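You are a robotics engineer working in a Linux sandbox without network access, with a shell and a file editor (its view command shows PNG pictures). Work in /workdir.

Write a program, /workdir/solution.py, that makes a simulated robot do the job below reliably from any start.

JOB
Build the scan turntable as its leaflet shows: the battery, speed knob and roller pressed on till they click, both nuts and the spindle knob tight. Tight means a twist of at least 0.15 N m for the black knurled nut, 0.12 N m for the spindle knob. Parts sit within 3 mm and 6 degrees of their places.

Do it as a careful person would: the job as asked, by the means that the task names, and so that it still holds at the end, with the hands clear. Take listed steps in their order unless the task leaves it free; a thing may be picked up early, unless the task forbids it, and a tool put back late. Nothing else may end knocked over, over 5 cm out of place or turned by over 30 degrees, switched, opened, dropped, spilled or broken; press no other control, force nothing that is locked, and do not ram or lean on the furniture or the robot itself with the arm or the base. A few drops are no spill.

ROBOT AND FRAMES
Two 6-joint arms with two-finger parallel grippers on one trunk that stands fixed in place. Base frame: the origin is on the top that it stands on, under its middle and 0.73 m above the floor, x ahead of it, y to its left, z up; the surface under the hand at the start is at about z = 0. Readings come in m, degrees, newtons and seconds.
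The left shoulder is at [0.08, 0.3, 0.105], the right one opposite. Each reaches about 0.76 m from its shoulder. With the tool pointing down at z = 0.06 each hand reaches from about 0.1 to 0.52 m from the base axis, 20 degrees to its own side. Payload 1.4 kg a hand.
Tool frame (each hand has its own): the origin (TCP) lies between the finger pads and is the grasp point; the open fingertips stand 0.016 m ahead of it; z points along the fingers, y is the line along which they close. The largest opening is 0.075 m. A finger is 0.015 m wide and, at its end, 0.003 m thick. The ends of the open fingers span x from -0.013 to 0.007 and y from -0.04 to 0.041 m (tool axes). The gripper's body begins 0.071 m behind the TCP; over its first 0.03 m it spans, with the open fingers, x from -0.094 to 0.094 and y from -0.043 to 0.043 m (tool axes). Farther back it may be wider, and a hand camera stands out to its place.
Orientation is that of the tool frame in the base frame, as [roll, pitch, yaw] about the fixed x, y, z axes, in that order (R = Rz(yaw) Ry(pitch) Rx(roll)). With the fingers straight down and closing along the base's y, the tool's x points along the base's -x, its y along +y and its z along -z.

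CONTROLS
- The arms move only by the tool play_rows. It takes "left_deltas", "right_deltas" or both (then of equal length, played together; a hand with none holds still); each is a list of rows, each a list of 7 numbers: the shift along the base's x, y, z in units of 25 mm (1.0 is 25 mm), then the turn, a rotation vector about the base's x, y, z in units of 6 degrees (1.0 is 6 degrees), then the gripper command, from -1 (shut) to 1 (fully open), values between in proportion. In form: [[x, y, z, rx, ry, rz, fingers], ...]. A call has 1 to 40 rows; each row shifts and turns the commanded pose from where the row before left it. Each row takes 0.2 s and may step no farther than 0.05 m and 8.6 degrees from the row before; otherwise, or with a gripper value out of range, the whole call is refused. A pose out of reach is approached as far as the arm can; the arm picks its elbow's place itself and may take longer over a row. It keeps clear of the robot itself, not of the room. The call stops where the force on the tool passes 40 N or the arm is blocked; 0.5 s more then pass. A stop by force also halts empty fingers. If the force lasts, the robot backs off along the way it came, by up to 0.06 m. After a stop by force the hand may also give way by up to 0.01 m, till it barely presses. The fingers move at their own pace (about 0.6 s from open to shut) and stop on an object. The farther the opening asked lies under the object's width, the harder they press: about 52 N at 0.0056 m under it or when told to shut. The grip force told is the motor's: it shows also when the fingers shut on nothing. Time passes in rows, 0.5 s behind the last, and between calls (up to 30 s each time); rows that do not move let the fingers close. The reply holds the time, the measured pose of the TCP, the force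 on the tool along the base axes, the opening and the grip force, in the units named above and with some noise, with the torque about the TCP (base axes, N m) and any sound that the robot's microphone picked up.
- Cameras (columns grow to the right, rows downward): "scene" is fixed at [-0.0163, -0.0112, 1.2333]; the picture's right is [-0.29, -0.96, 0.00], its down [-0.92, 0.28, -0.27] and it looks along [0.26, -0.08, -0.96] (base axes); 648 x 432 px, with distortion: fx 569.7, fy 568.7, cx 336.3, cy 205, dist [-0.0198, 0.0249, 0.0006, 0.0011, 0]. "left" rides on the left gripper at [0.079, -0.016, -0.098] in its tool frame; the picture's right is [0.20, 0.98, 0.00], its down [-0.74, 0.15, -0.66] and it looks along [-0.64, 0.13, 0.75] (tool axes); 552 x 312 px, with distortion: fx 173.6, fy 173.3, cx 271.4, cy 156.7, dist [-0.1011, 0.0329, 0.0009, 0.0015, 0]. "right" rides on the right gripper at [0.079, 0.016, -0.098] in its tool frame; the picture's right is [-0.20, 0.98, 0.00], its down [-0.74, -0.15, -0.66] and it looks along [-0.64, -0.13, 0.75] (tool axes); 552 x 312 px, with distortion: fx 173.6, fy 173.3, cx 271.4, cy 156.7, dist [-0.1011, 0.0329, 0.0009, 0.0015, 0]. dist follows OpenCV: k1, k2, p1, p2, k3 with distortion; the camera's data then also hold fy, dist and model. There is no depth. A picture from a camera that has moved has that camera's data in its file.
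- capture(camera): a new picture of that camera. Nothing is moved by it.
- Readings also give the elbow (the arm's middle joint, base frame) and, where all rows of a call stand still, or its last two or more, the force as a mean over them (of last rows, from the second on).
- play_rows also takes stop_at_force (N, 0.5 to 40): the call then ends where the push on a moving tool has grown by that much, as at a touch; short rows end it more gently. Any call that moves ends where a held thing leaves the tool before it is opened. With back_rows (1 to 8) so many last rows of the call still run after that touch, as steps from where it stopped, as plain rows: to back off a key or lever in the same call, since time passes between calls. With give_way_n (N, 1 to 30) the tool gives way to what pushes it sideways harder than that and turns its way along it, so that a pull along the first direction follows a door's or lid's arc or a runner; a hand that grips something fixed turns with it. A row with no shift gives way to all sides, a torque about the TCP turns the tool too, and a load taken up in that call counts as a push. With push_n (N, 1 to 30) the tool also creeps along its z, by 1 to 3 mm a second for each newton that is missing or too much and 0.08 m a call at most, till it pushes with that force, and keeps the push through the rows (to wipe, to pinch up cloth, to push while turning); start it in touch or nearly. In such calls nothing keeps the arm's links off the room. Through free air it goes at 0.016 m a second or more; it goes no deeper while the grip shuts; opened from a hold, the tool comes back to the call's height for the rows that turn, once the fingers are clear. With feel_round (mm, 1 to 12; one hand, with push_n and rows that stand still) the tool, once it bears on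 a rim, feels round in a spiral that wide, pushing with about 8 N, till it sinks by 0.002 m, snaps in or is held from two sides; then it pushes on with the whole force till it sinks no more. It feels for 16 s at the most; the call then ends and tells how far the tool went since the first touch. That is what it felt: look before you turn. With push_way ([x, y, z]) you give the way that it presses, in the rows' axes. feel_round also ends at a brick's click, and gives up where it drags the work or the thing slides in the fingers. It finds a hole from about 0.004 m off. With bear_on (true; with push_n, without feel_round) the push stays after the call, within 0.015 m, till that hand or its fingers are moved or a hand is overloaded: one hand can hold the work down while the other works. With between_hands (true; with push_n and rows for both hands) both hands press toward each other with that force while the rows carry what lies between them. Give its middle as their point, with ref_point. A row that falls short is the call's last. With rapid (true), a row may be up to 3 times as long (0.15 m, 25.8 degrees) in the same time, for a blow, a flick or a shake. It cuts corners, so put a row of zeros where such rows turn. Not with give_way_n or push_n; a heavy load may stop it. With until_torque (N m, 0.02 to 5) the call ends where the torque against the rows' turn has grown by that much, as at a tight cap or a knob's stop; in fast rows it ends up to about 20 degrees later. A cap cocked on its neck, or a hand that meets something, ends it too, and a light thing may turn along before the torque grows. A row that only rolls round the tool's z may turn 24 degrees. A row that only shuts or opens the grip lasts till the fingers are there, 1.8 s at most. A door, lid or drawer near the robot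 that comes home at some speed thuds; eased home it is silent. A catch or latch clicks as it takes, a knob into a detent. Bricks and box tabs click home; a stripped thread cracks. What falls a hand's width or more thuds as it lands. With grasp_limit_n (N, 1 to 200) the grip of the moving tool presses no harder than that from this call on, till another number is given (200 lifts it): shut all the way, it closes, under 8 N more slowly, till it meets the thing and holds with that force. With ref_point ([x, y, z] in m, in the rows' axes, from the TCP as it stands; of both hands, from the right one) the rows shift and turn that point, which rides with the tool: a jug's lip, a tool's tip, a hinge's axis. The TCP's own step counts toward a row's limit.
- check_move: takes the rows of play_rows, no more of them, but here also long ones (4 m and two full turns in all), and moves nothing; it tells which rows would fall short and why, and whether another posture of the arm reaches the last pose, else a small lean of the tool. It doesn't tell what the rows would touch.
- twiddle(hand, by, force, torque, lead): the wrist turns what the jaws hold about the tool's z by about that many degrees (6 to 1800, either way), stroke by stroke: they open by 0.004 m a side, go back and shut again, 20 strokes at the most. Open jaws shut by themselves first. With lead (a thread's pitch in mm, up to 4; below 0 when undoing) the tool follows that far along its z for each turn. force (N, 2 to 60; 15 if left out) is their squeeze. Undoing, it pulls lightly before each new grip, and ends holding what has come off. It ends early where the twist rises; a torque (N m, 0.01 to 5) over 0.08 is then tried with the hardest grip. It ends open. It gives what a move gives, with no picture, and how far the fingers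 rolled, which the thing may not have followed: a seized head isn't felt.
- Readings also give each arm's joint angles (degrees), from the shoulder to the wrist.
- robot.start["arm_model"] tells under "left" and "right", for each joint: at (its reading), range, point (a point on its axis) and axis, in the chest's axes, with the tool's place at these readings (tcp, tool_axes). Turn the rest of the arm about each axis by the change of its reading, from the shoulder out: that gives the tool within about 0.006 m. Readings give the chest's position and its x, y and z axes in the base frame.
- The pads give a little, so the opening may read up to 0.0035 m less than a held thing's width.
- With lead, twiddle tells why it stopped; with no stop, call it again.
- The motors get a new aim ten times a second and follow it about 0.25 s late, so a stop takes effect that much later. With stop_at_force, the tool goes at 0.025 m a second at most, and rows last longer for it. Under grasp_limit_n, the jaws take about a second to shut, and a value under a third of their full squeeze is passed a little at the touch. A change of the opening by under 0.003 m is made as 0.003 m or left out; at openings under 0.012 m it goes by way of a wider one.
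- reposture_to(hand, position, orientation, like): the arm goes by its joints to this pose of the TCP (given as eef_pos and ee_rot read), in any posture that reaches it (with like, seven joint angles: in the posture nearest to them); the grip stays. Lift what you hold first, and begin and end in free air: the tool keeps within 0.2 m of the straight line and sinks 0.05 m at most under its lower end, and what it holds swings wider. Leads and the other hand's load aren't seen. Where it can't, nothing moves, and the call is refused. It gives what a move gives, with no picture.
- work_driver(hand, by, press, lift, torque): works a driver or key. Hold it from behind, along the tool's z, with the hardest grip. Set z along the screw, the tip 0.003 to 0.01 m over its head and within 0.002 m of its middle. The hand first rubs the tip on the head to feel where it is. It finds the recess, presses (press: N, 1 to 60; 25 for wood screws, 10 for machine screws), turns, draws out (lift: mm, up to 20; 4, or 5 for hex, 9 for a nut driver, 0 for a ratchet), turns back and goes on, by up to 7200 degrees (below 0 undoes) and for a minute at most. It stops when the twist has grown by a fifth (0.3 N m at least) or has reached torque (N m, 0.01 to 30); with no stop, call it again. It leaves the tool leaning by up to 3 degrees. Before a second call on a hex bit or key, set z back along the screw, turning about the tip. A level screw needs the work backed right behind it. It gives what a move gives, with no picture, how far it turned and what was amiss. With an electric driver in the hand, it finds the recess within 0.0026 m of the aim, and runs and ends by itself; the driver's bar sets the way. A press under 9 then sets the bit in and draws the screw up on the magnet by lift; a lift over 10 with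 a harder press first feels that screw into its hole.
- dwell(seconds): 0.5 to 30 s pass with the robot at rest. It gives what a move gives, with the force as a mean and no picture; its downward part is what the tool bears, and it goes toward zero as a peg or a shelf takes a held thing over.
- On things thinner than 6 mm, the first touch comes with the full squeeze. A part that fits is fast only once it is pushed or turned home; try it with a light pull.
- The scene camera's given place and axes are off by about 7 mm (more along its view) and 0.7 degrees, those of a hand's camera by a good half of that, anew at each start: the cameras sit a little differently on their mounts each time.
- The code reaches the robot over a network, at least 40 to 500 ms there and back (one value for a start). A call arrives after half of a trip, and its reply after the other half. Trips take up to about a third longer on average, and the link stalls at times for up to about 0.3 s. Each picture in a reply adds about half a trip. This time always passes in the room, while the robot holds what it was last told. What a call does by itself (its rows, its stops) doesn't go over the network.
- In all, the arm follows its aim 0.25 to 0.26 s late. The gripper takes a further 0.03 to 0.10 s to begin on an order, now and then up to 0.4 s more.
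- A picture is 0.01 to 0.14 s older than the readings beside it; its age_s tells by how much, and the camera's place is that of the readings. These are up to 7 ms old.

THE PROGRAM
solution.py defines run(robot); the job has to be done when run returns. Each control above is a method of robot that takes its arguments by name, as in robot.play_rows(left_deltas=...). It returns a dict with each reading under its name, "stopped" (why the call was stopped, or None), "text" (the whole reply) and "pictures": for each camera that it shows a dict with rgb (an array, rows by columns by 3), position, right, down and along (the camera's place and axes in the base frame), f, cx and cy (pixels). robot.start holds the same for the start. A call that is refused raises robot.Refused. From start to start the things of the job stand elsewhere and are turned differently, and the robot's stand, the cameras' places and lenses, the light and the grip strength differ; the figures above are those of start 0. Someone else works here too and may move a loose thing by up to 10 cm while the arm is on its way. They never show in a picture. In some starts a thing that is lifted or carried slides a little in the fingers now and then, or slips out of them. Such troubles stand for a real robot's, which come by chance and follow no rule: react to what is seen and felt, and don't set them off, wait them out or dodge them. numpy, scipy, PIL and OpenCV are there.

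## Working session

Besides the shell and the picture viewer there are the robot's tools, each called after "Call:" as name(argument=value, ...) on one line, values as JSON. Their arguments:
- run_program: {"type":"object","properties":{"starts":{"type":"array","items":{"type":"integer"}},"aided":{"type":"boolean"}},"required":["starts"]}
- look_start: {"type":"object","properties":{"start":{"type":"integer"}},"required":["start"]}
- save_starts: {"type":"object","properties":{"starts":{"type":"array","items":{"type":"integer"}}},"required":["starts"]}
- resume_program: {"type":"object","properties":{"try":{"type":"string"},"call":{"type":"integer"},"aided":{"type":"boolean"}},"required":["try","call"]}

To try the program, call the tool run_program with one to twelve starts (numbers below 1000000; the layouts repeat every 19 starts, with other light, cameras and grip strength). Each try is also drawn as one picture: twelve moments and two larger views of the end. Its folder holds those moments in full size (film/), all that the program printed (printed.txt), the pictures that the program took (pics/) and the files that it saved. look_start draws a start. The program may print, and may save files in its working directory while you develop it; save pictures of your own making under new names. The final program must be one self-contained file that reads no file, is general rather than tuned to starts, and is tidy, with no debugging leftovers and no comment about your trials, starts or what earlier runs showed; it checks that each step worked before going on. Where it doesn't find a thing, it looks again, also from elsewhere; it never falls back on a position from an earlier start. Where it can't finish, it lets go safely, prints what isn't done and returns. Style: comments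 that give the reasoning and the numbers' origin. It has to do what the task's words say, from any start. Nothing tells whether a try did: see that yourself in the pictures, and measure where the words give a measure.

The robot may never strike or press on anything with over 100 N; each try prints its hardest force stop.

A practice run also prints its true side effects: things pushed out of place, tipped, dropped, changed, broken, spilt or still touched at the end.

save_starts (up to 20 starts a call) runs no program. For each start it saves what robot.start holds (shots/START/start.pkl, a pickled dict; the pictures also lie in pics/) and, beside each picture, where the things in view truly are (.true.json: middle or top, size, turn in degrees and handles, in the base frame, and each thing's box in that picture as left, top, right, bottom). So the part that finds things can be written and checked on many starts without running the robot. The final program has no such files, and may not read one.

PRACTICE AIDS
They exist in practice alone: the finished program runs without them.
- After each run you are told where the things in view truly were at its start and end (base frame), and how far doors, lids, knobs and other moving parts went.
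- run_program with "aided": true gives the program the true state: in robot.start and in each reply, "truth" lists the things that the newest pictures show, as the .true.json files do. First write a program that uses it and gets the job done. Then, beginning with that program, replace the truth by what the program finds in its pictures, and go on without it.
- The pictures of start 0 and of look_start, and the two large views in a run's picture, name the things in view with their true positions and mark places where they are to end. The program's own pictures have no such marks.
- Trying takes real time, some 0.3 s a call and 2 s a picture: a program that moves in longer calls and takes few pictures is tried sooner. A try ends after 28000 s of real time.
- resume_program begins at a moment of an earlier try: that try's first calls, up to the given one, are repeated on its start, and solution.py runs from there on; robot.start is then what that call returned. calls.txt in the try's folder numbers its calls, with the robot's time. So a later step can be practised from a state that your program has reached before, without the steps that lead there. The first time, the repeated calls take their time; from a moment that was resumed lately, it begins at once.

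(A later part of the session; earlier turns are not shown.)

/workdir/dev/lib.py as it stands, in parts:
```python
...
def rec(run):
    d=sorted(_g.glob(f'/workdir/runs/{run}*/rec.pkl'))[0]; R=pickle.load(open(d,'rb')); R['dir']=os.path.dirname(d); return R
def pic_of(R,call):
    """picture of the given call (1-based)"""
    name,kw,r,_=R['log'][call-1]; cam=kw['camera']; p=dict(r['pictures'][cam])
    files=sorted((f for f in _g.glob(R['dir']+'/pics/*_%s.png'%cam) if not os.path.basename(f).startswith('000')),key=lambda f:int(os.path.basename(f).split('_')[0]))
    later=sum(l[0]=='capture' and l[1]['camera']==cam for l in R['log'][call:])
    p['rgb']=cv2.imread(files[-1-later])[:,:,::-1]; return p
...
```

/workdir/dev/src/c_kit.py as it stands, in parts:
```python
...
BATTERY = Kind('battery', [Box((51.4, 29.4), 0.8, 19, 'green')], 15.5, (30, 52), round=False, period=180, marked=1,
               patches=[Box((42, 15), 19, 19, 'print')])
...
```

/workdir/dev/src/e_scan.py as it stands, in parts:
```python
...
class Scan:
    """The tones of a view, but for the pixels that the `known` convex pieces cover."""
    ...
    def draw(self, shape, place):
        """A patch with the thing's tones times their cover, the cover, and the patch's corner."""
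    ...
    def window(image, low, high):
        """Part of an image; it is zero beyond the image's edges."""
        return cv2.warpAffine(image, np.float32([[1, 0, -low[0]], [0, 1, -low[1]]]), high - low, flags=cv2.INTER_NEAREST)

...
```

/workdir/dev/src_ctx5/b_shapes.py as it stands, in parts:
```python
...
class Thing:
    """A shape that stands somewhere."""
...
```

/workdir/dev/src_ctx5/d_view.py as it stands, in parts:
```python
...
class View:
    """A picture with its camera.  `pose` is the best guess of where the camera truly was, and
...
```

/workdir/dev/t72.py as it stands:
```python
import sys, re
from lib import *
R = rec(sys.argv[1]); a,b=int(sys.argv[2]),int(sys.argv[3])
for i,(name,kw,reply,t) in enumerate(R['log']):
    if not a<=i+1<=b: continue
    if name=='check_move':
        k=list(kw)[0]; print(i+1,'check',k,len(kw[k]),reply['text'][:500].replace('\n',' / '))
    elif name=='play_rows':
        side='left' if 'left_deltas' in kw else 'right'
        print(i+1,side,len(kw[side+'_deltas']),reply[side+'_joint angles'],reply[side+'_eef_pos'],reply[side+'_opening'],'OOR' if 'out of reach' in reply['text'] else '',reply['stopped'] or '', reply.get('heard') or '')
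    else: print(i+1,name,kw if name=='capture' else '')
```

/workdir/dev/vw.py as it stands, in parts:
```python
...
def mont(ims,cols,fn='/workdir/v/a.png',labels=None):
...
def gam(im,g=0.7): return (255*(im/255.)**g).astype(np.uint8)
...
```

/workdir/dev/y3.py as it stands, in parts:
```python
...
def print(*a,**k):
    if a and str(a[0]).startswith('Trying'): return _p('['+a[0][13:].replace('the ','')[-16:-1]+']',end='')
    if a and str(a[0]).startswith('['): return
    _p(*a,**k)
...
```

View /workdir/v/a.png

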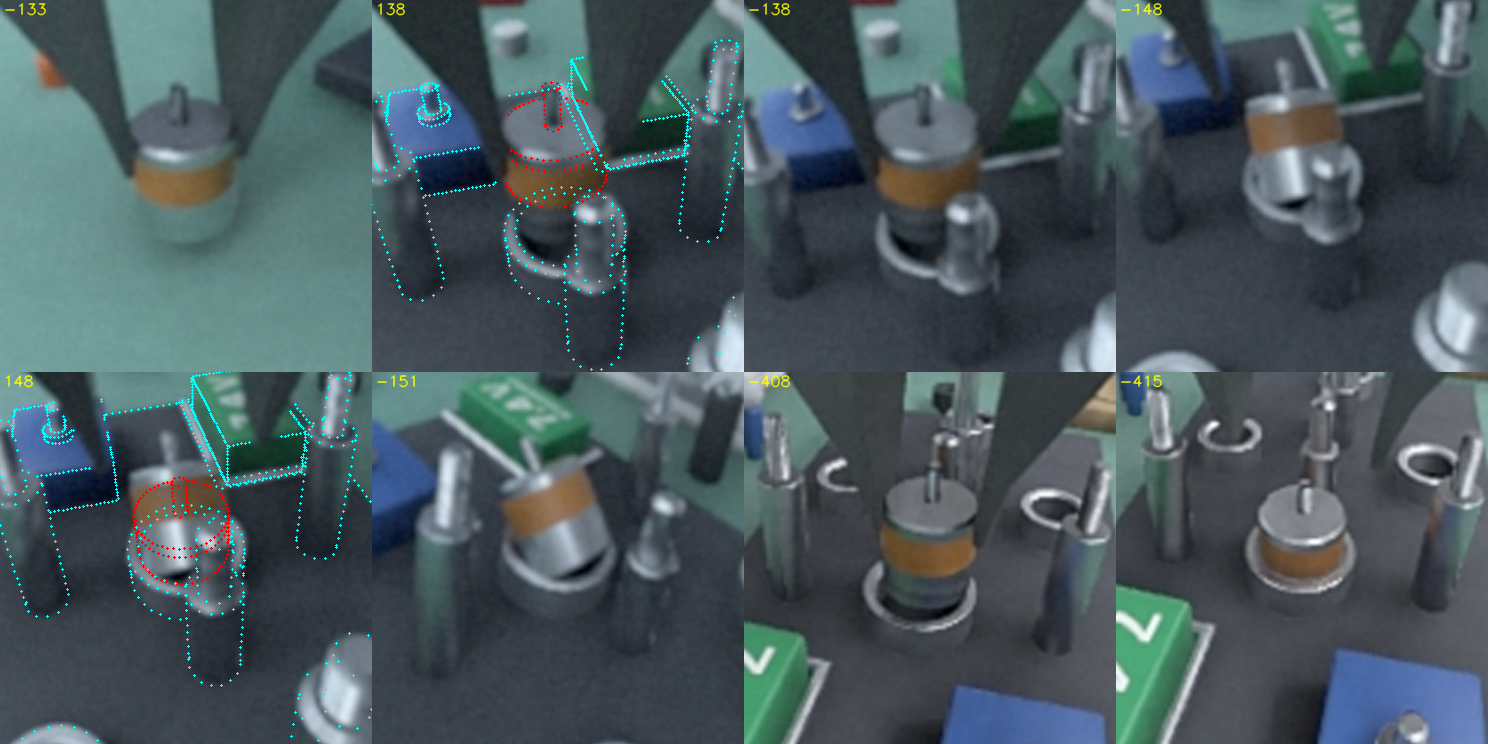

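```bash
cd /workdir/dev; echo; python t100.py 036_start14 1158 1396 land base | cut -c1-150 | grep -v -E "ident (ball|nut|roller|spindle|speed|idler|drum)" | head -70
```

```text
1158 inspect 0.86 0.87 89 [-2.1, -1.1, 4.0, -6.1, -3.4, -0.3]
1161 MOVE marker peg right 1.51 [134.9, -175.8, 0.6] lean 0 toolz [-0.12 -0.12 -0.98] None
1163 ident marker peg -> marker peg 1.89 0.88 [135.3, -174.4, -0.3]
1167 low marker peg 0.90 [136.5, -174.5, 0.4] [135.3, -174.4, -0.3] 0
1170 held 0.86 0.86 [0.5, -0.3, 0.5] [0.5, -0.3, 0.5] w 14.0
1177 held 0.89 0.89 [0.1, -0.1, 0.3] [0.1, -0.1, 0.3] w 14.0
1178 peck [0.0, 0.0] [-0.8, -1.6, 88.4] h 88.5 up 0.9 F [1.5 0.9 1.1]
1179 peck [-0.0, 0.1] [-1.4, -0.3, 80.3] h 80.3 up 9.7 F [-0.5  1.5  8.9]
1180 peck [0.3, 0.2] [-1.1, -0.9, 80.1] h 80.6 up 9.5 F [-0.7  0.6  7.7]
1181 peck [0.7, 0.3] [-0.4, -2.2, 80.2] h 81.0 up 9.6 F [0.4 2.  8.1]
1182 peck [0.8, 0.5] [0.9, 0.8, 80.2] h 81.1 up 9.6 F [-0.3  1.4  6.4]
1183 peck [0.9, -0.2] [-0.5, -1.5, 79.8] h 80.8 up 9.2 F [0.2 1.8 9. ]
1184 peck [1.0, 0.1] [0.3, 0.2, 79.7] h 80.8 up 9.1 F [-0.6  1.5  8.8]
1185 peck [2.1, -0.4] [2.5, -0.9, 79.5] h 80.6 up 8.9 F [-0.9  0.9  7.7]
1186 peck [0.7, 2.4] [-2.5, 0.1, 78.8] h 80.0 up 8.2 F [0.7 0.8 8.2]
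1189 held 0.36 0.42 [0.2, 0.5, 0.1] [-0.3, 0.2, 1.4] w 14.0
1196 held 0.64 0.66 [0.4, 0.3, 0.4] [-2.2, 0.0, -12.1] w 14.0
1197 peck [0.0, 0.0] [-0.8, -1.1, 85.2] h 85.3 up -2.3 F [-0.6 -0.2  0.5]
1198 peck [0.1, 0.1] [-1.6, -2.1, 78.3] h 78.3 up 7.7 F [-0.9 -0.5  5.6]
1199 rock [-1.8, -6.8, 77.2] h 77.3 up 7.8 F [0.6 1.  4.1] 
1200 sink [-2.4, -9.7, 72.8] h 72.8 up 4.4 F [0.9 1.4 2.8] 
1201 sink [-1.9, -10.4, 71.5] h 71.5 up 9.6 F [-0.1  0.4  9.3] 
1207 inspect 0.79 0.78 80 [3.6, -4.5, -15.3, 11.0, 17.7, -0.0]
1235 ident motor -> roller 1.02 0.52 [239.3, 505.8, -0.0]
1276 ident motor -> roller 1.19 0.75 [247.2, 504.9, 0.1]
1315 peer [363.6, -120.9, 72.0]
1318 peer [363.6, -120.9, 72.0]
1321 peer [363.6, -120.9, 72.0]
1321 found marker peg -0.07 0.40 [372.3, -83.6, 99.7] 66
1324 peer [406.7, -98.1, 100.0]
1327 peer [406.7, -98.1, 100.0]
1330 peer [406.7, -98.1, 100.0]
1330 found marker peg -0.13 0.32 [397.9, -130.6, 111.7] 2
1333 peer [337.6, -273.6, 15.0]
1336 peer [337.6, -273.6, 15.0]
1339 peer [337.6, -273.6, 15.0]
1339 found marker peg 0.57 0.84 [348.5, -288.3, 11.8] 61
1341 MOVE marker peg right 3.65 [348.5, -288.3, 11.8] lean 61 toolz [-0.59  0.   -0.81] [425.0, -210.0, -0.2]
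1346 low marker peg 0.97 [349.5, -288.0, 11.4] [348.5, -288.3, 11.8] 61
1349 held 0.00 0.70 [0.0, 0.0, 0.0] [-0.1, 0.0, -0.1] w 14.0
1349 SETBACK the marker peg is not in the fingers as it should be
1352 held 0.00 0.90 [0.0, 0.0, 0.0] [-0.1, -0.2, 2.4] w 14.0
1366 peer [334.9, -275.0, 8.6]
1370 peer [334.9, -275.0, 8.6]
1373 peer [334.9, -275.0, 8.6]
1373 found marker peg -0.51 0.47 [339.7, -232.6, 11.7] 3
1374 MOVE marker peg right 1.49 [425.4, -278.3, 0.0] lean 0 toolz [ 0.15  0.27 -0.95] None
1376 ident marker peg -> marker peg 1.97 0.94 [427.0, -279.1, 0.1]
1379 low marker peg 0.90 [426.7, -279.9, 1.3] [427.0, -279.1, 0.1] 0
1382 held 0.91 0.91 [-1.6, -0.5, -0.0] [-1.6, -0.5, -0.0] w 14.0
1387 held 0.98 0.98 [-0.0, -0.2, 0.1] [-0.0, -0.2, 0.1] w 14.0
1388 peck [0.0, 0.0] [-0.5, 0.1, 86.5] h 86.5 up -1.0 F [0.8 0.6 0.9]
1389 peck [0.1, -0.2] [0.8, 0.0, 73.0] h 73.0 up 2.0 F [2.9 1.4 3.6]
1390 sink [1.5, 1.2, 72.2] h 72.2 up 10.7 F [2.3 0.6 8.7] 
1394 inspect 0.96 0.96 89 [-0.3, -0.1, 1.0, -3.7, 16.6, 0.1]
```

```bash
cd /workdir/dev && python t72.py 036_start37 80 221 | awk '{print $2}' | sort | uniq -c;  python t100.py 036_start37 80 221 land base | cut -c1-150 | head -30; python t100.py 036_start21 130 165 base | cut -c1-150 | head -30
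```

```text
     40 capture
     39 check
     39 left
     24 right
80 inspect 0.89 0.89 227 [-0.1, -1.7, 1.1, -14.8, 11.5, -3.1]
85 ident marker peg -> marker peg 1.87 0.92 [165.6, 38.8, -0.0]
85 ident battery -> battery 1.10 0.91 [121.3, 120.8, 0.8]
89 ident nut -> nut 0.61 0.29 [583.5, -454.2, -0.1]
92 ident spindle knob -> spindle knob 1.80 1.00 [118.0, -172.2, -0.8]
92 ident ball post -> ball post 1.72 0.96 [228.0, -145.8, 0.1]
105 ident marker peg -> marker peg 1.94 0.91 [319.4, -397.7, 0.2]
105 ident speed knob -> marker peg 1.84 0.91 [319.6, -397.6, -0.0]
111 ident nut -> nut 0.63 0.33 [565.5, -455.0, -0.0]
114 ident spindle knob -> spindle knob 1.92 1.00 [118.3, -172.5, -0.3]
117 ident marker peg -> marker peg 1.73 0.94 [319.6, -402.3, 0.5]
117 ident nut -> ball post 1.61 0.95 [254.6, -303.2, -0.2]
121 ident idler -> idler 1.94 0.97 [316.6, 295.8, -0.8]
121 ident nut -> nut 2.01 0.97 [317.2, 203.0, -0.4]
124 ident roller -> roller 2.04 0.97 [202.5, 29.7, -0.1]
124 ident nut -> nut 2.00 0.98 [173.7, -28.6, -0.4]
124 ident marker peg -> marker peg 1.91 0.90 [164.0, 39.1, 0.1]
124 ident marker peg -> marker peg 1.97 0.93 [268.3, 9.1, -0.2]
124 ident speed knob -> marker peg 1.87 0.93 [268.5, 8.5, -0.9]
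127 ident motor -> motor 1.85 0.83 [455.6, 206.4, -0.3]
130 ident idler -> idler 1.78 0.92 [312.9, 296.8, -0.6]
130 ident nut -> nut 1.98 0.95 [315.1, 204.2, -0.4]
130 ident drum -> drum 1.87 0.88 [340.2, 136.3, -0.3]
133 ident speed knob -> speed knob 1.90 0.84 [423.0, 112.9, -0.7]
133 ident drum -> drum 1.79 0.85 [341.5, 133.8, -0.4]
138 ident marker peg -> marker peg 1.80 0.78 [318.1, -397.0, -0.1]
138 ident ball post -> ball post 1.86 0.89 [253.4, -299.1, -0.1]
142 ident motor -> motor 1.82 0.84 [455.0, 202.3, -0.2]
142 ident bridge -> bridge 1.73 0.69 [517.0, 309.4, -0.5]
146 ident platter -> platter 1.75 0.87 [495.3, -357.7, 1.4]
130 inspect 0.62 0.73 167 [-1.8, 0.4, 0.1, -51.7, 80.5, 0.2]
133 MOVE speed knob right 1.15 [197.1, 2.8, -0.0] lean 0 toolz [ 0.15  0.15 -0.98] None
135 ident roller -> roller 2.01 1.00 [200.2, -67.7, -0.0]
135 ident bridge -> bridge 1.69 0.85 [139.7, 14.9, 0.2]
135 ident speed knob -> speed knob 2.02 0.94 [196.5, 2.5, -0.2]
137 land [-0.1, 0.5, 0.6] 109
138 low speed knob 0.02 [196.6, 2.5, -0.0] [196.5, 2.5, -0.2] 0
138 SETBACK the speed knob is not between the fingers
144 MOVE speed knob left 1.55 [255.6, 49.1, -0.0] lean 0 toolz [ 0.15 -0.15 -0.98] None
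146 ident marker peg -> marker peg 1.40 0.90 [369.0, 67.0, -0.3]
146 ident nut -> nut 1.96 0.96 [315.1, 137.5, -0.4]
146 ident speed knob -> speed knob 2.07 1.00 [254.6, 50.5, -0.9]
146 ident ball post -> ball post 1.78 0.91 [318.6, 79.2, -0.7]
148 land [-0.4, 0.2, 1.1] 115
149 low speed knob 0.96 [255.1, 50.3, -1.0] [254.6, 50.5, -0.9] 0
152 held 0.99 0.99 [0.2, 0.1, 0.1] [0.2, 0.1, 0.1] w 18.3
157 held 0.81 0.81 [-0.1, 0.2, 0.2] [-0.4, 0.3, 0.5] w 18.3
158 peck [0.0, 0.0] [-0.2, -1.9, 50.9] h 50.9 up 0.9 F [ 2.9 -2.3  0.3]
159 peck [0.1, 0.1] [-1.0, 0.2, 34.5] h 34.5 up 3.0 F [-0.5  0.8  6.3]
160 sink [-1.4, -0.4, 34.2] h 34.2 up 15.3 F [ 1.2 -1.1  9.8] 
161 press [-2.4, 0.4, 31.7] h 31.7 up 40.5 F [ 1.3  0.1 15.4] True
```

```bash
cd /workdir/dev && python t100.py 036_start37 147 221 land base | cut -c1-150 | grep -v -E "ident (ball|nut|roller|spindle|speed|idler|drum|marker|motor|platter|bridge)" | head -40; cat src/d_view.py
```

```text
184 peer [130.8, 119.4, -0.0]
187 peer [130.8, 119.4, -0.0]
190 peer [130.8, 119.4, -0.0]
190 found battery 0.30 0.84 [121.1, 122.1, 0.8] 1
197 MOVE battery left 2.81 [121.1, 122.1, 0.8] lean 1 toolz [ 0.21  0.   -0.98] None
199 ident battery -> battery 1.68 0.96 [122.6, 121.6, -0.3]
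202 low battery 0.92 [123.0, 121.6, 0.2] [122.6, 121.6, -0.3] 0
205 held 0.93 0.93 [-0.7, 0.1, -0.3] [-0.7, 0.1, -0.3] w 29.1
210 held 0.88 0.88 [0.3, 0.6, 0.4] [0.3, 0.6, 0.4] w 29.1
211 peck [0.0, 0.0] [1.0, -1.0, 29.8] h 29.7 up 4.3 F [ 2.6 -2.  -0.3]
212 peck [0.0, 0.0] [1.6, 0.2, 27.2] h 27.1 up 1.7 F [ 0.1 -0.2  0.4]
213 peck [0.0, 5.5] [0.2, 5.3, 18.7] h 18.7 up 13.9 F [ 2.4 -2.5  5.4]
214 peck [-0.0, -5.5] [-0.3, -5.8, 18.2] h 18.2 up 13.5 F [ 3.2 -0.7  8. ]
215 peck [-0.0, 0.1] [0.5, -0.6, 13.8] h 13.7 up 9.0 F [ 2.4 -1.4  7.3]
216 press [0.3, -2.1, 11.4] h 11.3 up 45.8 F [ 0.2  0.6 12.3] False
217 press [0.5, -2.6, 9.5] h 9.4 up 60.9 F [ 3.4 -1.4 18.8] True


# ---------------------------------------------------------------------------
# Pictures, and fitting a shape's edges to one.
# ---------------------------------------------------------------------------

def sample(image, pixels):
    """Interpolated values of an image at an array of (column, row)."""
    grid = pixels.reshape(-1, pixels.shape[-2], 2).astype(np.float32)
    out = cv2.remap(image, grid, None, cv2.INTER_CUBIC, borderMode=cv2.BORDER_REPLICATE)
    return out.reshape(pixels.shape[:-1] + image.shape[2:])


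class View:
    """A picture with its camera.  `pose` is the best guess of where the camera truly was, and
    `blind` marks the pixels in which the robot is in the way."""

    def __init__(self, picture):
        self.rgb = np.asarray(picture['rgb'], np.float32)
        left, _, right = np.linalg.svd(np.array([picture[k] for k in ('right', 'down', 'along')], float).T)
        self.told = self.pose = pose(picture['position'], left @ right)
        self.focus = np.array([picture['f'], picture.get('fy', picture['f'])])
        self.centre = np.array([picture['cx'], picture['cy']])
        self.dist = np.array(picture.get('dist', np.zeros(5)), float)
        self.size = np.array(self.rgb.shape[1::-1])
        self.blind = np.zeros(self.rgb.shape[:2], np.uint8)
        self.arm = self.joints = None  # Of a hand's camera.

    @property
    def eye(self):
        return self.pose[:3, 3]

    def to_pixels(self, local):
        """Pixels of points in the camera's frame (OpenCV's lens model)."""
        x, y = (local[..., i] / np.maximum(local[..., 2], MM) for i in (0, 1))
        k1, k2, p1, p2, k3 = self.dist
        r2 = np.minimum(x * x + y * y, 4)  # Beyond the picture's corners the polynomial means nothing.
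        gain = 1 + r2 * (k1 + r2 * (k2 + r2 * k3))
        bent = [x * gain + 2 * p1 * x * y + p2 * (r2 + 2 * x * x), y * gain + p1 * (r2 + 2 * y * y) + 2 * p2 * x * y]
        return np.stack(bent, -1) * self.focus + self.centre

    def project(self, points):
        return self.to_pixels((points - self.eye) @ self.pose[:3, :3])

    def on_plane(self, pixels, z=0.0):
        """Where the pixels' sight lines meet a level plane (far away, if they don't)."""
        pixels = np.asarray(pixels, float)
        matrix = np.array([[self.focus[0], 0, self.centre[0]], [0, self.focus[1], self.centre[1]], [0, 0, 1]])
        flat = cv2.undistortPointsIter(pixels.reshape(-1, 1, 2), matrix, self.dist, None, None, (3, 20, 1e-6))
        rays = np.c_[flat[:, 0], np.ones(len(flat))] @ self.pose[:3, :3].T
        points = self.eye + rays * ((z - self.eye[2]) / np.minimum(rays[:, 2:], -1e-3))
        return points.reshape(pixels.shape[:-1] + (3,))

    def shows(self, pixels, border=3):
        inside = ((pixels >= border) & (pixels < self.size - 1 - border)).all(-1)
        whole = np.clip(pixels + 0.5, 0, self.size - 1).astype(int)
        return inside & (self.blind[whole[..., 1], whole[..., 0]] == 0)

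    def blank(self, points, margin):
        """Marks the convex hull of these points, widened by `margin` pixels, as blind."""
        local = (points - self.eye) @ self.pose[:3, :3]
        pixels = self.to_pixels(local[local[:, 2] > 10 * MM])
        if len(pixels) > 2:
            hull = cv2.convexHull(np.clip(pixels, -5000, 5000).round().astype(np.int32))
            cv2.fillConvexPoly(self.blind, hull, 1)
            cv2.polylines(self.blind, [hull], True, 1, 2 * margin)

    def edge_marks(self, shape, place, others=()):
        """The shape's edge points that show here: world points, their pixels, the edges' normals
        in the picture (pointing outward where the edge has a sign), and the signs."""
        rows = Thing(shape, place).edges(self.eye)
        points, ways = rows[:, :3], rows[:, 3:6]
        pixels = self.project(points)
        seen = self.shows(pixels)
        for other in others:
            seen[seen] = ~other.hides(points[seen], self.eye)
        points, pixels, ways = points[seen], pixels[seen], ways[seen]
        along = unit(self.project(points + 0.1 * MM * ways) - pixels)
        return points, pixels, along[:, ::-1] * [-1, 1], rows[seen, 6]

    def edge_profiles(self, pixels, normals, signs, reach):
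        """Strength of the colour step across each mark, at offsets of up to `reach` pixels, and
        the local brightness, against which a step is weighed."""
        offsets = np.arange(-reach - 1, reach + 1.1, 0.5)
        line = pixels[:, None] + offsets[:, None] * normals[:, None]
        along = (normals[:, ::-1] * [-1, 1])[:, None]
        colours = sum(sample(self.rgb, line + k * along) for k in (-1, 0, 1)) / 3
        step = (colours[:, 4:] - colours[:, :-4]) / 2
        strength = np.where(signs[:, None] == 0, np.sqrt((step * step).mean(2)),
                            np.maximum(signs[:, None] * step.mean(2), 0))
        return offsets[2:-2], strength, colours[:, 2:-2].mean(2) + 40

    def nearest_edges(self, pixels, normals, signs, reach):
        """For each mark the offset of the likeliest edge, and a weight from 0 to 1 for its clarity."""
        offsets, strength, level = self.edge_profiles(pixels, normals, signs, reach)
        before, here, after = strength[:, :-2], strength[:, 1:-1], strength[:, 2:]
        contrast = np.where((here >= before) & (here > after), here / level[:, 1:-1], 0)
        best = np.argmax(np.sqrt(contrast) * np.exp(-(offsets[1:-1] / reach) ** 2), 1)
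        before, here, after, contrast = (a[np.arange(len(best)), best] for a in (before, here, after, contrast))
        vertex = 0.5 * (before - after) / np.minimum(before - 2 * here + after, -1e-6)
        # The grain of the pictures alone gives contrasts of about 0.015.
        return offsets[best + 1] + 0.5 * np.clip(vertex, -1, 1), np.clip((contrast - 0.015) / 0.05, 0, 1)

    def pixel_rates(self, points, normals):
        """Pixels that each mark moves along its normal for a metre of shift in x, y and z."""
        moved = self.project(points + 0.01 * MM * np.eye(3)[:, None]) - self.project(points)
        return (moved * normals).sum(2).T / (0.01 * MM)


class Fit:
    """Pose of a shape as one view shows it.  `doubt` is the covariance of the guess (of a step
    about the shape's origin).  Gives `pose`, `info` (inverse covariance from the picture alone),
    `count` (edge points in view) and `match` (the share of them that lie on an edge)."""

    def __init__(self, view, shape, guess, doubt, others=(), reaches=(4, 3, 2, 2), start=None):
        self.pose, self.doubt = guess if start is None else start, doubt
        self.info, self.count, self.match = np.zeros((6, 6)), 0, 0.0
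        prior = np.linalg.inv(doubt)
        for reach in reaches:
            points, pixels, normals, signs = view.edge_marks(shape, self.pose, others)
            self.count = len(points)
            if self.count < 10:
                self.match = 0.0
                return
            offsets, clarity = view.nearest_edges(pixels, normals, signs, reach)
            rates = view.pixel_rates(points, normals)
            rates = np.c_[rates, np.cross(points - self.pose[:3, 3], rates)]
            # Neighbouring marks share their errors: all together count like 60 of 0.35 pixels each.
            worth = clarity * np.where(signs == 0, 0.6, 1) / (0.35 ** 2 * max(2, self.count / 60))
            away, step = gap(self.pose, guess), np.zeros(6)
            for scale in reach * np.array([1, 0.5, 0.33, 0.25, 0.25]):
                weights = worth / (1 + ((offsets - rates @ step) / scale) ** 2)
                self.info = rates.T @ (weights[:, None] * rates)
                step = np.linalg.solve(self.info + prior, rates.T @ (weights * offsets) - prior @ away)
            self.pose = nudged(self.pose, step)
            self.match = np.mean(np.minimum(2 * clarity, 1) * (np.abs(offsets - rates @ step) < 0.9))
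        self.doubt = np.linalg.inv(self.info + prior)


def edge_scores(view, shape, guess, places, others=(), blur=1.0):
    """How well the shape's edges lie on the picture's, for each of a stack of poses near a guess."""
    points, _, normals, signs = view.edge_marks(shape, guess, others)
    if len(points) < 10:
        return np.zeros(len(places))
    soft = np.log(cv2.GaussianBlur(view.rgb, (0, 0), blur) + 40)
    slopes = [cv2.Sobel(soft, -1, 1 - k, k) * (view.blind == 0)[..., None].astype(np.float32) / 8 for k in (0, 1)]
    keep = slice(None, None, 1 + len(points) // 400)
    points, normals, signs = carry(inverse(guess), points[keep]), normals[keep].astype(np.float32), signs[keep]
    scores = []
    for batch in np.array_split(places, 1 + len(places) // 500):
        pixels = view.project(carry(batch, points)).astype(np.float32)
        step = sum(cv2.remap(slopes[k], pixels, None, cv2.INTER_LINEAR) * normals[:, k, None] for k in (0, 1))
        value = np.where(signs == 0, 0.6 * np.sqrt((step * step).mean(2)), signs * step.mean(2))
        scores.append(np.clip(value * (1 + blur) / 0.12, -0.5, 1).mean(1))
    return np.concatenate(scores)


def search_fit(view, shape, guess, doubt, others=()):
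    """A Fit from a guess that may be many pixels off: poses are drawn at random from the doubt,
    and then again more narrowly around the best of them."""
    draw = lambda count: RANDOM.multivariate_normal(np.zeros(6), doubt, count)
    rough = view.project(nudged(guess, draw(50))[:, :3, 3]).std(0).max()
    steps, width = 1.2 * draw(int(np.clip(12 * rough ** 2, 300, 5000))), min(0.5, 3 / rough)
    for blur, kept in (1.8, 24), (1.4, 12), (1.0, 3):
        steps = steps[np.argsort(-edge_scores(view, shape, guess, nudged(guess, steps), others, blur))[:kept]]
        if kept > 3:
            steps, width = np.vstack([steps, steps.repeat(40, 0) + width * draw(40 * kept)]), width * 0.6
    return max((Fit(view, shape, guess, doubt, others, start=nudged(guess, step)) for step in steps),
               key=lambda fit: fit.match)
```

```bash
cd /workdir/dev && sed -n 1,175p src/e_scan.py
```

```text
# ---------------------------------------------------------------------------
# Finding things: each kind is drawn into the picture, to see where it explains the colours.
# ---------------------------------------------------------------------------

# A tone is log brightness, log red over green, and log blue over green, all counted from the
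# mat's, so that exposure and colour cast drop out.  These are the measured tones of upper faces.
TONES = {'white': (0.5, 0.31, 0.1), 'chrome': (0.2, 0.3, 0.1), 'metal': (0.05, 0.28, 0.11), 'grey': (-0.25, 0.28, 0.17),
         'dark': (-0.6, 0.24, 0.12), 'black': (-0.75, 0.23, 0.13), 'hole': (-1, 0.25, 0.12),
         'blue': (-0.22, -0.05, 0.62), 'green': (-0.25, -0.38, -0.28), 'print': (0.15, 0.08, -0.05),
         'yellow': (-0.05, 0.5, -1.1), 'orange': (-0.15, 0.98, -0.41), 'copper': (-0.1, 0.75, -0.25),
         'red': (-0.38, 1.41, 0.23), 'wood': (0.05, 0.57, -0.25), 'mirror': (0.28, 0.14, 0.07)}
SHADE = np.array([-0.4, -0.1, -0.05])  # What a side face differs by.
ROUGHLY = spread(3 * MM, 3 * DEG)
TONE_WEIGHTS = np.float32([1, 2.5, 2.5])  # Brightness varies 2.5 times as much as hue does.


def grown(mask, pixels):
    return cv2.dilate(mask.astype(np.uint8), cv2.getStructuringElement(cv2.MORPH_ELLIPSE, (2 * pixels + 1,) * 2)) > 0


def astray(place):
    """Whether a part at this place does not stand on the mat, as it does at first."""
    return lean_of(place) > 6 * DEG or place[2, 3] > 5 * MM


def underneath(kind, place):
    """The point under the middle of a part at this place, at the height at which it rests."""
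    return np.r_[carry(place, kind.middle[None])[0, :2], max(0.0, carry(place, kind.hull)[:, 2].min())]


class Sighting(Thing):
    """`gain` is how much of the picture's difference from bare mat the thing explains;
    `quality`, up to 1, how fully it does so, and how clear of other things it stands.  `worth`
    is how far it is believed, and `doubt` the covariance of its pose."""
    upside_down = False  # Then `pose` is that of an upright part with the same outline.

    def __init__(self, shape, place, gain=0.0, quality=0.5):
        super().__init__(shape, place)
        self.gain, self.quality, self.worth, self.doubt = gain, quality, quality, ROUGHLY

    @property
    def fallen(self):
        return self.upside_down or astray(self.pose)


class Scan:
    """The tones of a view, but for the pixels that the `known` convex pieces cover."""
    BORDER = 4

    def __init__(self, view, known=()):
        self.view = view = copy.copy(view)
        view.blind = view.blind.copy()
        for piece in known:
            view.blank(piece, 1)
        tones = np.log(view.rgb + 12) @ np.float32([[1 / 3, 1, 0], [1 / 3, -1, -1], [1 / 3, 0, 1]])
        green = (tones[..., 1] < -0.15) & (np.abs(tones[..., 2] + 0.13) < 0.15)
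        self.tones = tones - np.median(tones[green], 0) if green.any() else tones
        # Shadows only darken the mat; glare brightens it and washes out its colour.
        light, red, blue = cv2.split(cv2.GaussianBlur(self.tones, (0, 0), 0.8))
        yellow = (blue < -0.5) & (np.abs(red - 0.3) < 0.35) & (light > -0.38)
        self.open = np.float32((view.blind == 0) & ~self.yellow_line(yellow))
        self.mat = self.open * ((np.abs(blue) < 0.11) & (red > -0.17) & (light > -0.7)
                                & (red < np.interp(light, [-0.7, 0, 0.4], [0.06, 0.11, 0.23])))
        pure = self.open * ~grown(self.mat == 0, 1)
        self.backdrop = (cv2.GaussianBlur(self.tones * pure[..., None], (0, 0), 6)
                         / (cv2.GaussianBlur(pure, (0, 0), 6)[..., None] + 0.01))
        self.excess = (self.tones - self.backdrop) * TONE_WEIGHTS * self.open[..., None]

    def yellow_line(self, yellow):
        """The pixels of the line on the mat.  The idler's hub is yellow too, but only 35 mm wide."""
        labels = ndimage.label(yellow)[0]
        corners = [[[across.start, down.start], [across.stop, down.stop]] for down, across in ndimage.find_objects(labels)]
        long = [label for label, ends in enumerate(corners, 1) if length(np.subtract(*self.view.on_plane(ends))) > 0.08]
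        return grown(np.isin(labels, long), 2)

    def draw(self, shape, place):
        """A patch with the thing's tones times their cover, the cover, and the patch's corner."""
        faces = []
        for solid, piece in zip(shape.solids, Thing(shape, place).pieces):
            # Of a ball, or of a solid that does not stand level, most of what shows faces up.
            level, tone = abs(place[2, 2]) > 0.9 and not isinstance(solid, Ball), np.array(TONES[solid.colour])
            top = [(piece[piece[:, 2] > piece[:, 2].max() - MM], tone)]
            faces.append([(piece, tone + SHADE * level)] + top * int(level))
        faces = sum(sorted(faces, key=lambda solid: -length(solid[0][0].mean(0) - self.view.eye)), [])
        faces += [(carry(place, points), TONES[colour]) for points, colour in shape.patches if place[2, 2] > 0.9]
        pixels = self.view.project(np.vstack([points for points, _ in faces]))
        low = np.floor(pixels.min(0)).astype(int) - self.BORDER
        size = np.minimum(np.ceil(pixels.max(0)).astype(int) + self.BORDER + 1 - low, self.view.size)
        fine = 3 if size.max() < 50 else 1
        patch = np.zeros((*size[::-1] * fine, 4), np.float32)
        outlines = np.split(((pixels - low + 0.5) * fine).astype(np.int32), np.cumsum([len(points) for points, _ in faces]))
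        for outline, (_, tone) in zip(outlines, faces):
            cv2.fillConvexPoly(patch, cv2.convexHull(outline), (*tone, 1))
        patch = cv2.GaussianBlur(cv2.resize(patch, size, interpolation=cv2.INTER_AREA), (0, 0), 0.7)
        return patch[..., :3], patch[..., 3], low

    @staticmethod
    def window(image, low, high):
        """Part of an image; it is zero beyond the image's edges."""
        return cv2.warpAffine(image, np.float32([[1, 0, -low[0]], [0, 1, -low[1]]]), high - low, flags=cv2.INTER_NEAREST)

    def is_bare(self, thing, share=0.65):
        """Whether the picture shows the mat where this thing would be."""
        _, cover, low = self.draw(thing.shape, thing.pose)
        return (self.window(self.mat, low, low + cover.shape[::-1]) * cover).sum() > share * cover.sum()

    def match(self, shape, place, reach, count=1):
        """The best sightings of a thing within `reach` pixels of this place."""
        tones, cover, low = self.draw(shape, place)
        high = low + cover.shape[::-1]
        excess, visible, mat = (self.window(image, low - reach, high + reach) for image in (self.excess, self.open, self.mat))
        expected = (tones - cover[..., None] * self.window(self.backdrop, low, high).mean((0, 1))) * TONE_WEIGHTS
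        power, body = (expected * expected).sum(2), cover > 0.1
        rim = grown(body, 3) & ~grown(body, 1)
        total = lambda image, kernel: cv2.matchTemplate(image, kernel.astype(np.float32), cv2.TM_CCORR)
        gain = 2 * total(excess, expected) - total(visible, power)
        quality = (gain / np.maximum(total((excess * excess).sum(2), body), 0.6 * power.sum() + 1e-3)
                   * np.minimum(1, total(mat, rim) / np.maximum(0.85 * total(visible, rim), 0.5 * rim.sum() + 1)))
        score = np.maximum(gain, 0) * quality
        rows, columns = np.nonzero(score == cv2.dilate(score, np.ones((7, 7))))
        best = np.argsort(-quality[rows, columns])[:count]
        middle = carry(place, shape.middle[None])
        moved = self.view.on_plane(self.view.project(middle) + np.c_[columns[best], rows[best]] - reach, middle[0, 2])
        return [Sighting(shape, shifted(place, shift), gain[at], quality[at])
                for shift, at in zip(moved - middle, zip(rows[best], columns[best]))]

    def search(self, shape, postures, wanted, tile=64, least=0.45):
        """Sightings of a shape in any of these postures, wherever `wanted` holds for its middle.
        Within a tile of the picture a thing looks much the same, wherever it is."""
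        found = []
        for corner in itertools.product(*(range(0, size, tile) for size in self.view.size)):
            corners = corner + tile * np.array([[0.5, 0.5], [0, 0], [0, 1], [1, 0], [1, 1]])
            spots = self.view.on_plane(corners, carry(postures[0], shape.middle[None])[0, 2])
            if wanted(spots).any() and self.window(self.open - self.mat, *corners[1::3].astype(int)).sum() > 8:
                for posture in postures:
                    for seen in self.match(shape, shifted(posture, spots[0] * [1, 1, 0]), tile // 2 + 2, 3):
                        if seen.quality > least - 0.2 and wanted(seen.pose[:3, 3]):
                            found += self.match(shape, seen.pose, 3)
        return [seen for seen in found if seen.quality > least]

    def evidence(self, colours, solids):
        """For each pixel, from -1 to 1, how much better one of these colours explains it than the mat does,
        with these solids (convex pieces and their colours) on it.  A face may be lit or in the shade."""
        expected = np.array([self.backdrop] * 2)
        for piece, colour in sorted(solids, key=lambda solid: solid[0][:, 2].max()):
            for image, look in zip(expected, (colour, colour.replace('metal', 'dark'))):  # Metal mirrors the plate.
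                cv2.fillConvexPoly(image, cv2.convexHull(self.view.project(piece).round().astype(np.int32)), TONES[look])
        misfit = lambda tones: length(np.maximum(np.abs(self.tones - tones - SHADE / 2) - np.abs(SHADE) / 2, 0) * TONE_WEIGHTS)
        behind, own = (1 - self.mat) * misfit(expected).min(0), np.min([misfit(TONES[colour]) for colour in colours], 0)
        return cv2.GaussianBlur(np.float32(self.open * (behind - own) / np.maximum(behind + own, 0.3)), (0, 0), 0.7)

    def news(self, earlier):
        """For each pixel, how plainly something has turned up there since an earlier scan by the same camera."""
        change = cv2.GaussianBlur((self.tones - earlier.tones) * TONE_WEIGHTS, (0, 0), 1)
        return np.float32(length(change) * (self.open - self.mat) * earlier.open)

    def strangers(self, things):
        """Blocks over the patches that are neither mat, nor the yellow line, nor one of these things.
        Larger patches than the platter's are floor or wall."""
        labels = ndimage.label(ndimage.binary_opening((self.open > self.mat) & (self.tones[..., 2] > -0.4), np.ones((3, 3))))[0]
        for thing in things:
            pixels = np.clip(self.view.project(np.vstack(thing.pieces)), 0, self.view.size - 1).astype(int)
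            labels[np.isin(labels, labels[pixels[:, 1], pixels[:, 0]])] = 0
        patches = [np.argwhere(labels == label)[:, ::-1] for label in np.unique(labels)[1:]]
        return [self.view.on_plane(pixels, 10 * MM) + 15 * MM * UP for pixels in patches if 20 < len(pixels) < 4000]


def overlap(a, b):
    """Whether two things on the table would take up the same room."""
    ends = [np.vstack(thing.pieces)[:, :2].astype(np.float32) / MM for thing in (a, b)]
    return cv2.intersectConvexConvex(*map(cv2.convexHull, ends))[0] > 20
```

```bash
cd /workdir/dev && python - <<'E'
from lib import *
R=rec('036_start37')
for n in R['notes']:
    if n['tag']=='stock' and n['call']<200: print(n['call'],[(k,(p[:2,3]*1e3).round().tolist(),round(float(w),2)) for k,p,w in n['loose'] if k=='battery'])
ims=[]
for n in R['notes']:
    if n['tag']=='ident' and n['kind']=='battery':
        v=View(pic_of(R,n['call'])); v.pose=n['cam']; s=Scan(v); t=Thing(BATTERY,n['pose'])
        _,cover,low=s.draw(BATTERY,n['pose']); w=lambda im:s.window(im,low,low+cover.shape[::-1])
        print(n['call'],(w(s.mat)*cover).sum()/cover.sum(), np.median(w(s.tones)[cover>.9],0), np.median(w(s.backdrop)[cover>.9],0))
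        ims+=[gam(v.rgb.astype(np.uint8)),np.uint8(s.mat[...,None]*[255,255,255])]
v=View(pic_of(R,82)); ims+=[cv2.resize(gam(v.rgb.astype(np.uint8))[100:256,100:376],(552,312))]
mont(ims,2)
E
```

```text
55 [('battery', [123.0, 121.0], 0.57)]
82 [('battery', [123.0, 121.0], 0.58)]
85 0.69512916 [ 0.4   0.   -0.06] [ 0.46  0.09 -0.01]
199 0.15588582 [-0.22 -0.47 -0.3 ] [-0.02  0.03 -0.01]
```

View /workdir/v/a.png

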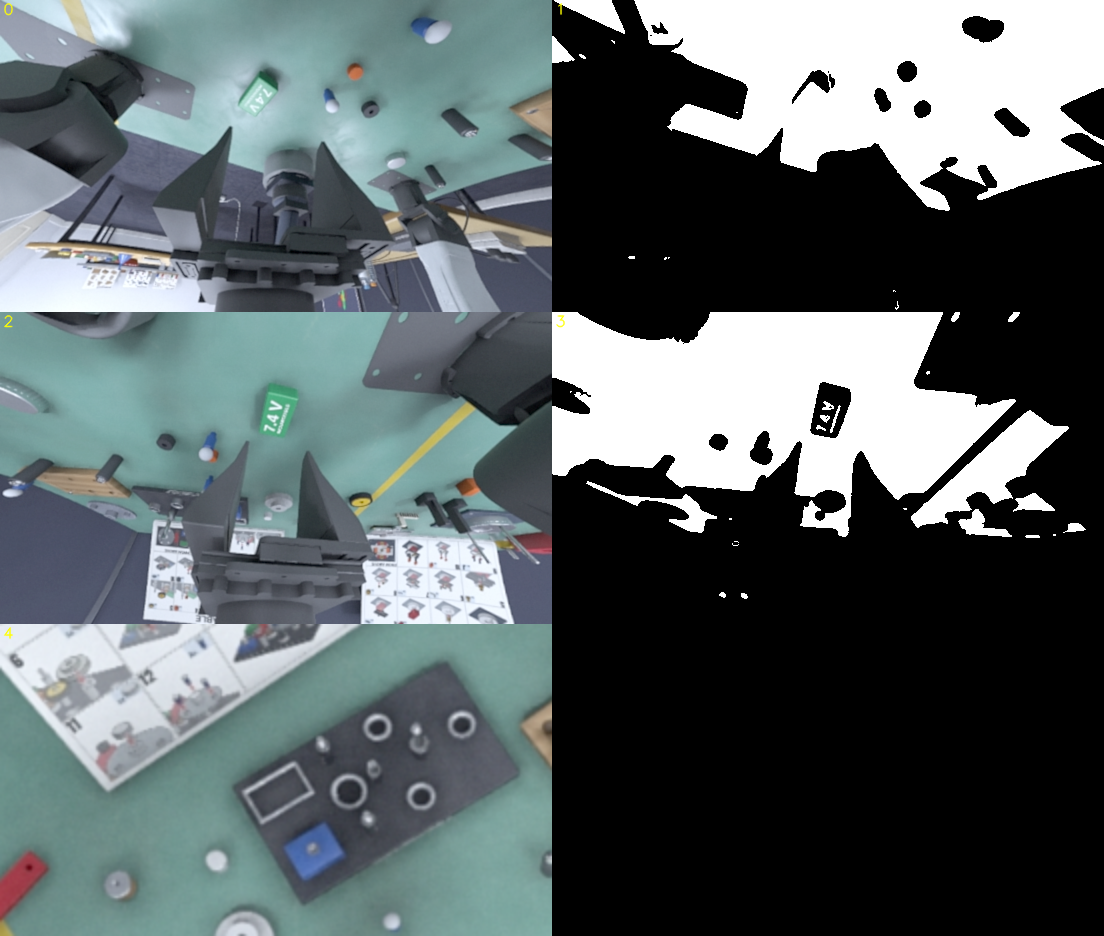

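```bash
cd /workdir/dev && sed -n 175,260p src/e_scan.py
```

```text
def likeliest(sightings):
    """The best sightings that can all be true at once."""
    kept = []
    for seen in sorted(sightings, key=lambda seen: -seen.gain * seen.quality):
        if not any(overlap(seen, other) for other in kept):
            kept.append(seen)
    return kept


def skin(kind, count=240):
    """For each solid of a part: evenly strewn points on its outside, their normals, and its colours."""
    hulls = [ConvexHull(piece) for piece in kind.pieces]
    for solid, hull in zip(kind.solids, hulls):
        corners = hull.points[hull.simplices]
        areas = length(np.cross(corners[:, 1] - corners[:, 0], corners[:, 2] - corners[:, 0]))
        faces = np.searchsorted(np.cumsum(areas), np.arange(0, areas.sum(), 2 * sum(h.area for h in hulls) / count))
        points, normals = (RANDOM.dirichlet([1, 1, 1], len(faces))[..., None] * corners[faces]).sum(1), hull.equations[faces, :3]
        outside = ~np.any([other.hides(points, 1 * MM * normals + 1e-9) for other in kind.solids], 0)
        prints = [colour for _, colour in kind.patches if colour != 'hole']
        yield points[outside], normals[outside], [solid.colour] + prints


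def is_reversed(kind, place, scans):
    """Whether these scans show a part's mark on the other end than it has in this pose.  Over the middle of
    a plain end the log brightness varies by under 0.03, over a marked one by over 0.07."""
    middle = 0.45 * np.ptp(kind.hull, axis=0) / 2 * (np.argwhere(np.ones((9, 9, 1))) / 4 - [1, 1, 0])
    votes = 0.0
    for scan, (end, height) in itertools.product(scans, kind.ends.items()):
        points = carry(place, middle + height * UP)
        pixels, facing = scan.view.project(points), end * unit(scan.view.eye - points[0]) @ place[:3, 2]
        if facing > 0.25 and scan.view.shows(pixels).all():
            note('end', end=end, facing=facing, std=sample(scan.tones[..., 0], pixels).std())  # DEV
            votes += end * kind.marked * facing ** 2 * np.clip(sample(scan.tones[..., 0], pixels).std() - 0.05, -0.03, 0.03)
    return votes < 0


def find_stray(kind, scans, solids, others, near):
    """A part that lies anyhow within some 2 cm of a point on the table or the build, from pictures of it
    from several sides.  Random poses are bred toward those that cover most of its colours in all of them
    and stay out of the known solids, and then also toward those whose edges fit."""
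    parts, terrain = list(skin(kind)), Terrain([piece for piece, _ in solids])
    outside = np.vstack([points for points, _, _ in parts])
    maps = [(scan.view, points, normals, scan.evidence(colours, solids))
            for points, normals, colours in parts if 'mirror' not in colours for scan in scans]

    def cover(places):
        total = 0
        for view, points, normals, image in maps:
            facing = np.maximum(unit(carry(inverse(places), view.eye[None])) @ normals.T, 0)[:, 0]
            total += (facing * sample(image, view.project(carry(places, points)))).sum(1)
        sunk = terrain.distance(carry(places, outside[::3]) + 3 * MM * UP) == 0
        return 4 * total / len(outside) / len(scans) - sunk.mean(1)  # A body's mean outline is a quarter of its skin.

    def breed(posture, sway):
        places = posture[None]
        width = np.array([0.012, 0.012, (0.012 + near[2] / 3) * sway, 15 * DEG * sway, 15 * DEG * sway, 20 * DEG])
        for count, blur in (400, 0), (100, 0), (60, 0), (100, 2), (100, 1.5), (60, 1.2), (60, 1):
            steps = width * RANDOM.normal(size=(count, 6))
            places = np.vstack([places, nudged(RANDOM.choice(places, count) @ pose(kind.middle), steps) @ pose(-kind.middle)])
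            worth = cover(places)
            if blur:
                worth += 1.5 * np.mean([edge_scores(scan.view, kind, places[0], places, others, blur) for scan in scans], 0)
            places, width = places[np.argsort(-worth)[:4]], np.minimum(width, [8 * MM] * 3 + [30 * DEG] * 3) * 0.72
        return worth.max() - 0.1 * sway - (lean_of(places[0]) > 135 * DEG), places[0], sway

    # Each family starts with another posture and heading.  Most parts rest level, on the mat or on the plate.
    heights = {0, PLATE * MM, near[2]} if terrain.distance(near) < 0.03 else {0}
    postures = [(raised(rest, height), 0.1) for rest in kind.rests for height in heights]
    postures += [(raised(kind.resting(yaw, lean), near[2] / 2 + 5 * MM), 1) for yaw in kind.sides for lean in (20, 60, 110)]
    families = [breed(standing(*near[:2], heading * DEG) @ posture, sway) for posture, sway in postures for heading in range(0, 360, 45)]
    options = []
    for worth, place, sway in sorted(families, key=lambda family: -family[0])[:4]:
        doubt = spread(1.5 * MM, np.array([4 * sway, 4 * sway, 4]) * DEG, arm=-place[:3, :3] @ kind.middle)
        matches = []
        for scan in scans:
            fit = Fit(scan.view, kind, place, doubt, others)
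            place, doubt, matches = fit.pose, fit.doubt + spread(0.7 * MM, 0.5 * DEG), matches + [fit.match]
        options.append((worth + np.mean(matches), Sighting(kind, place, cover(place[None])[0], np.mean(matches))))
        options[-1][1].doubt = doubt
    part = max(options, key=lambda option: option[0])[1]
    if is_reversed(kind, part.pose, scans):
        part.upside_down = lean_of(part.pose) < 45 * DEG
        part.pose = part.pose if part.upside_down else part.pose @ kind.flip
    return part
```

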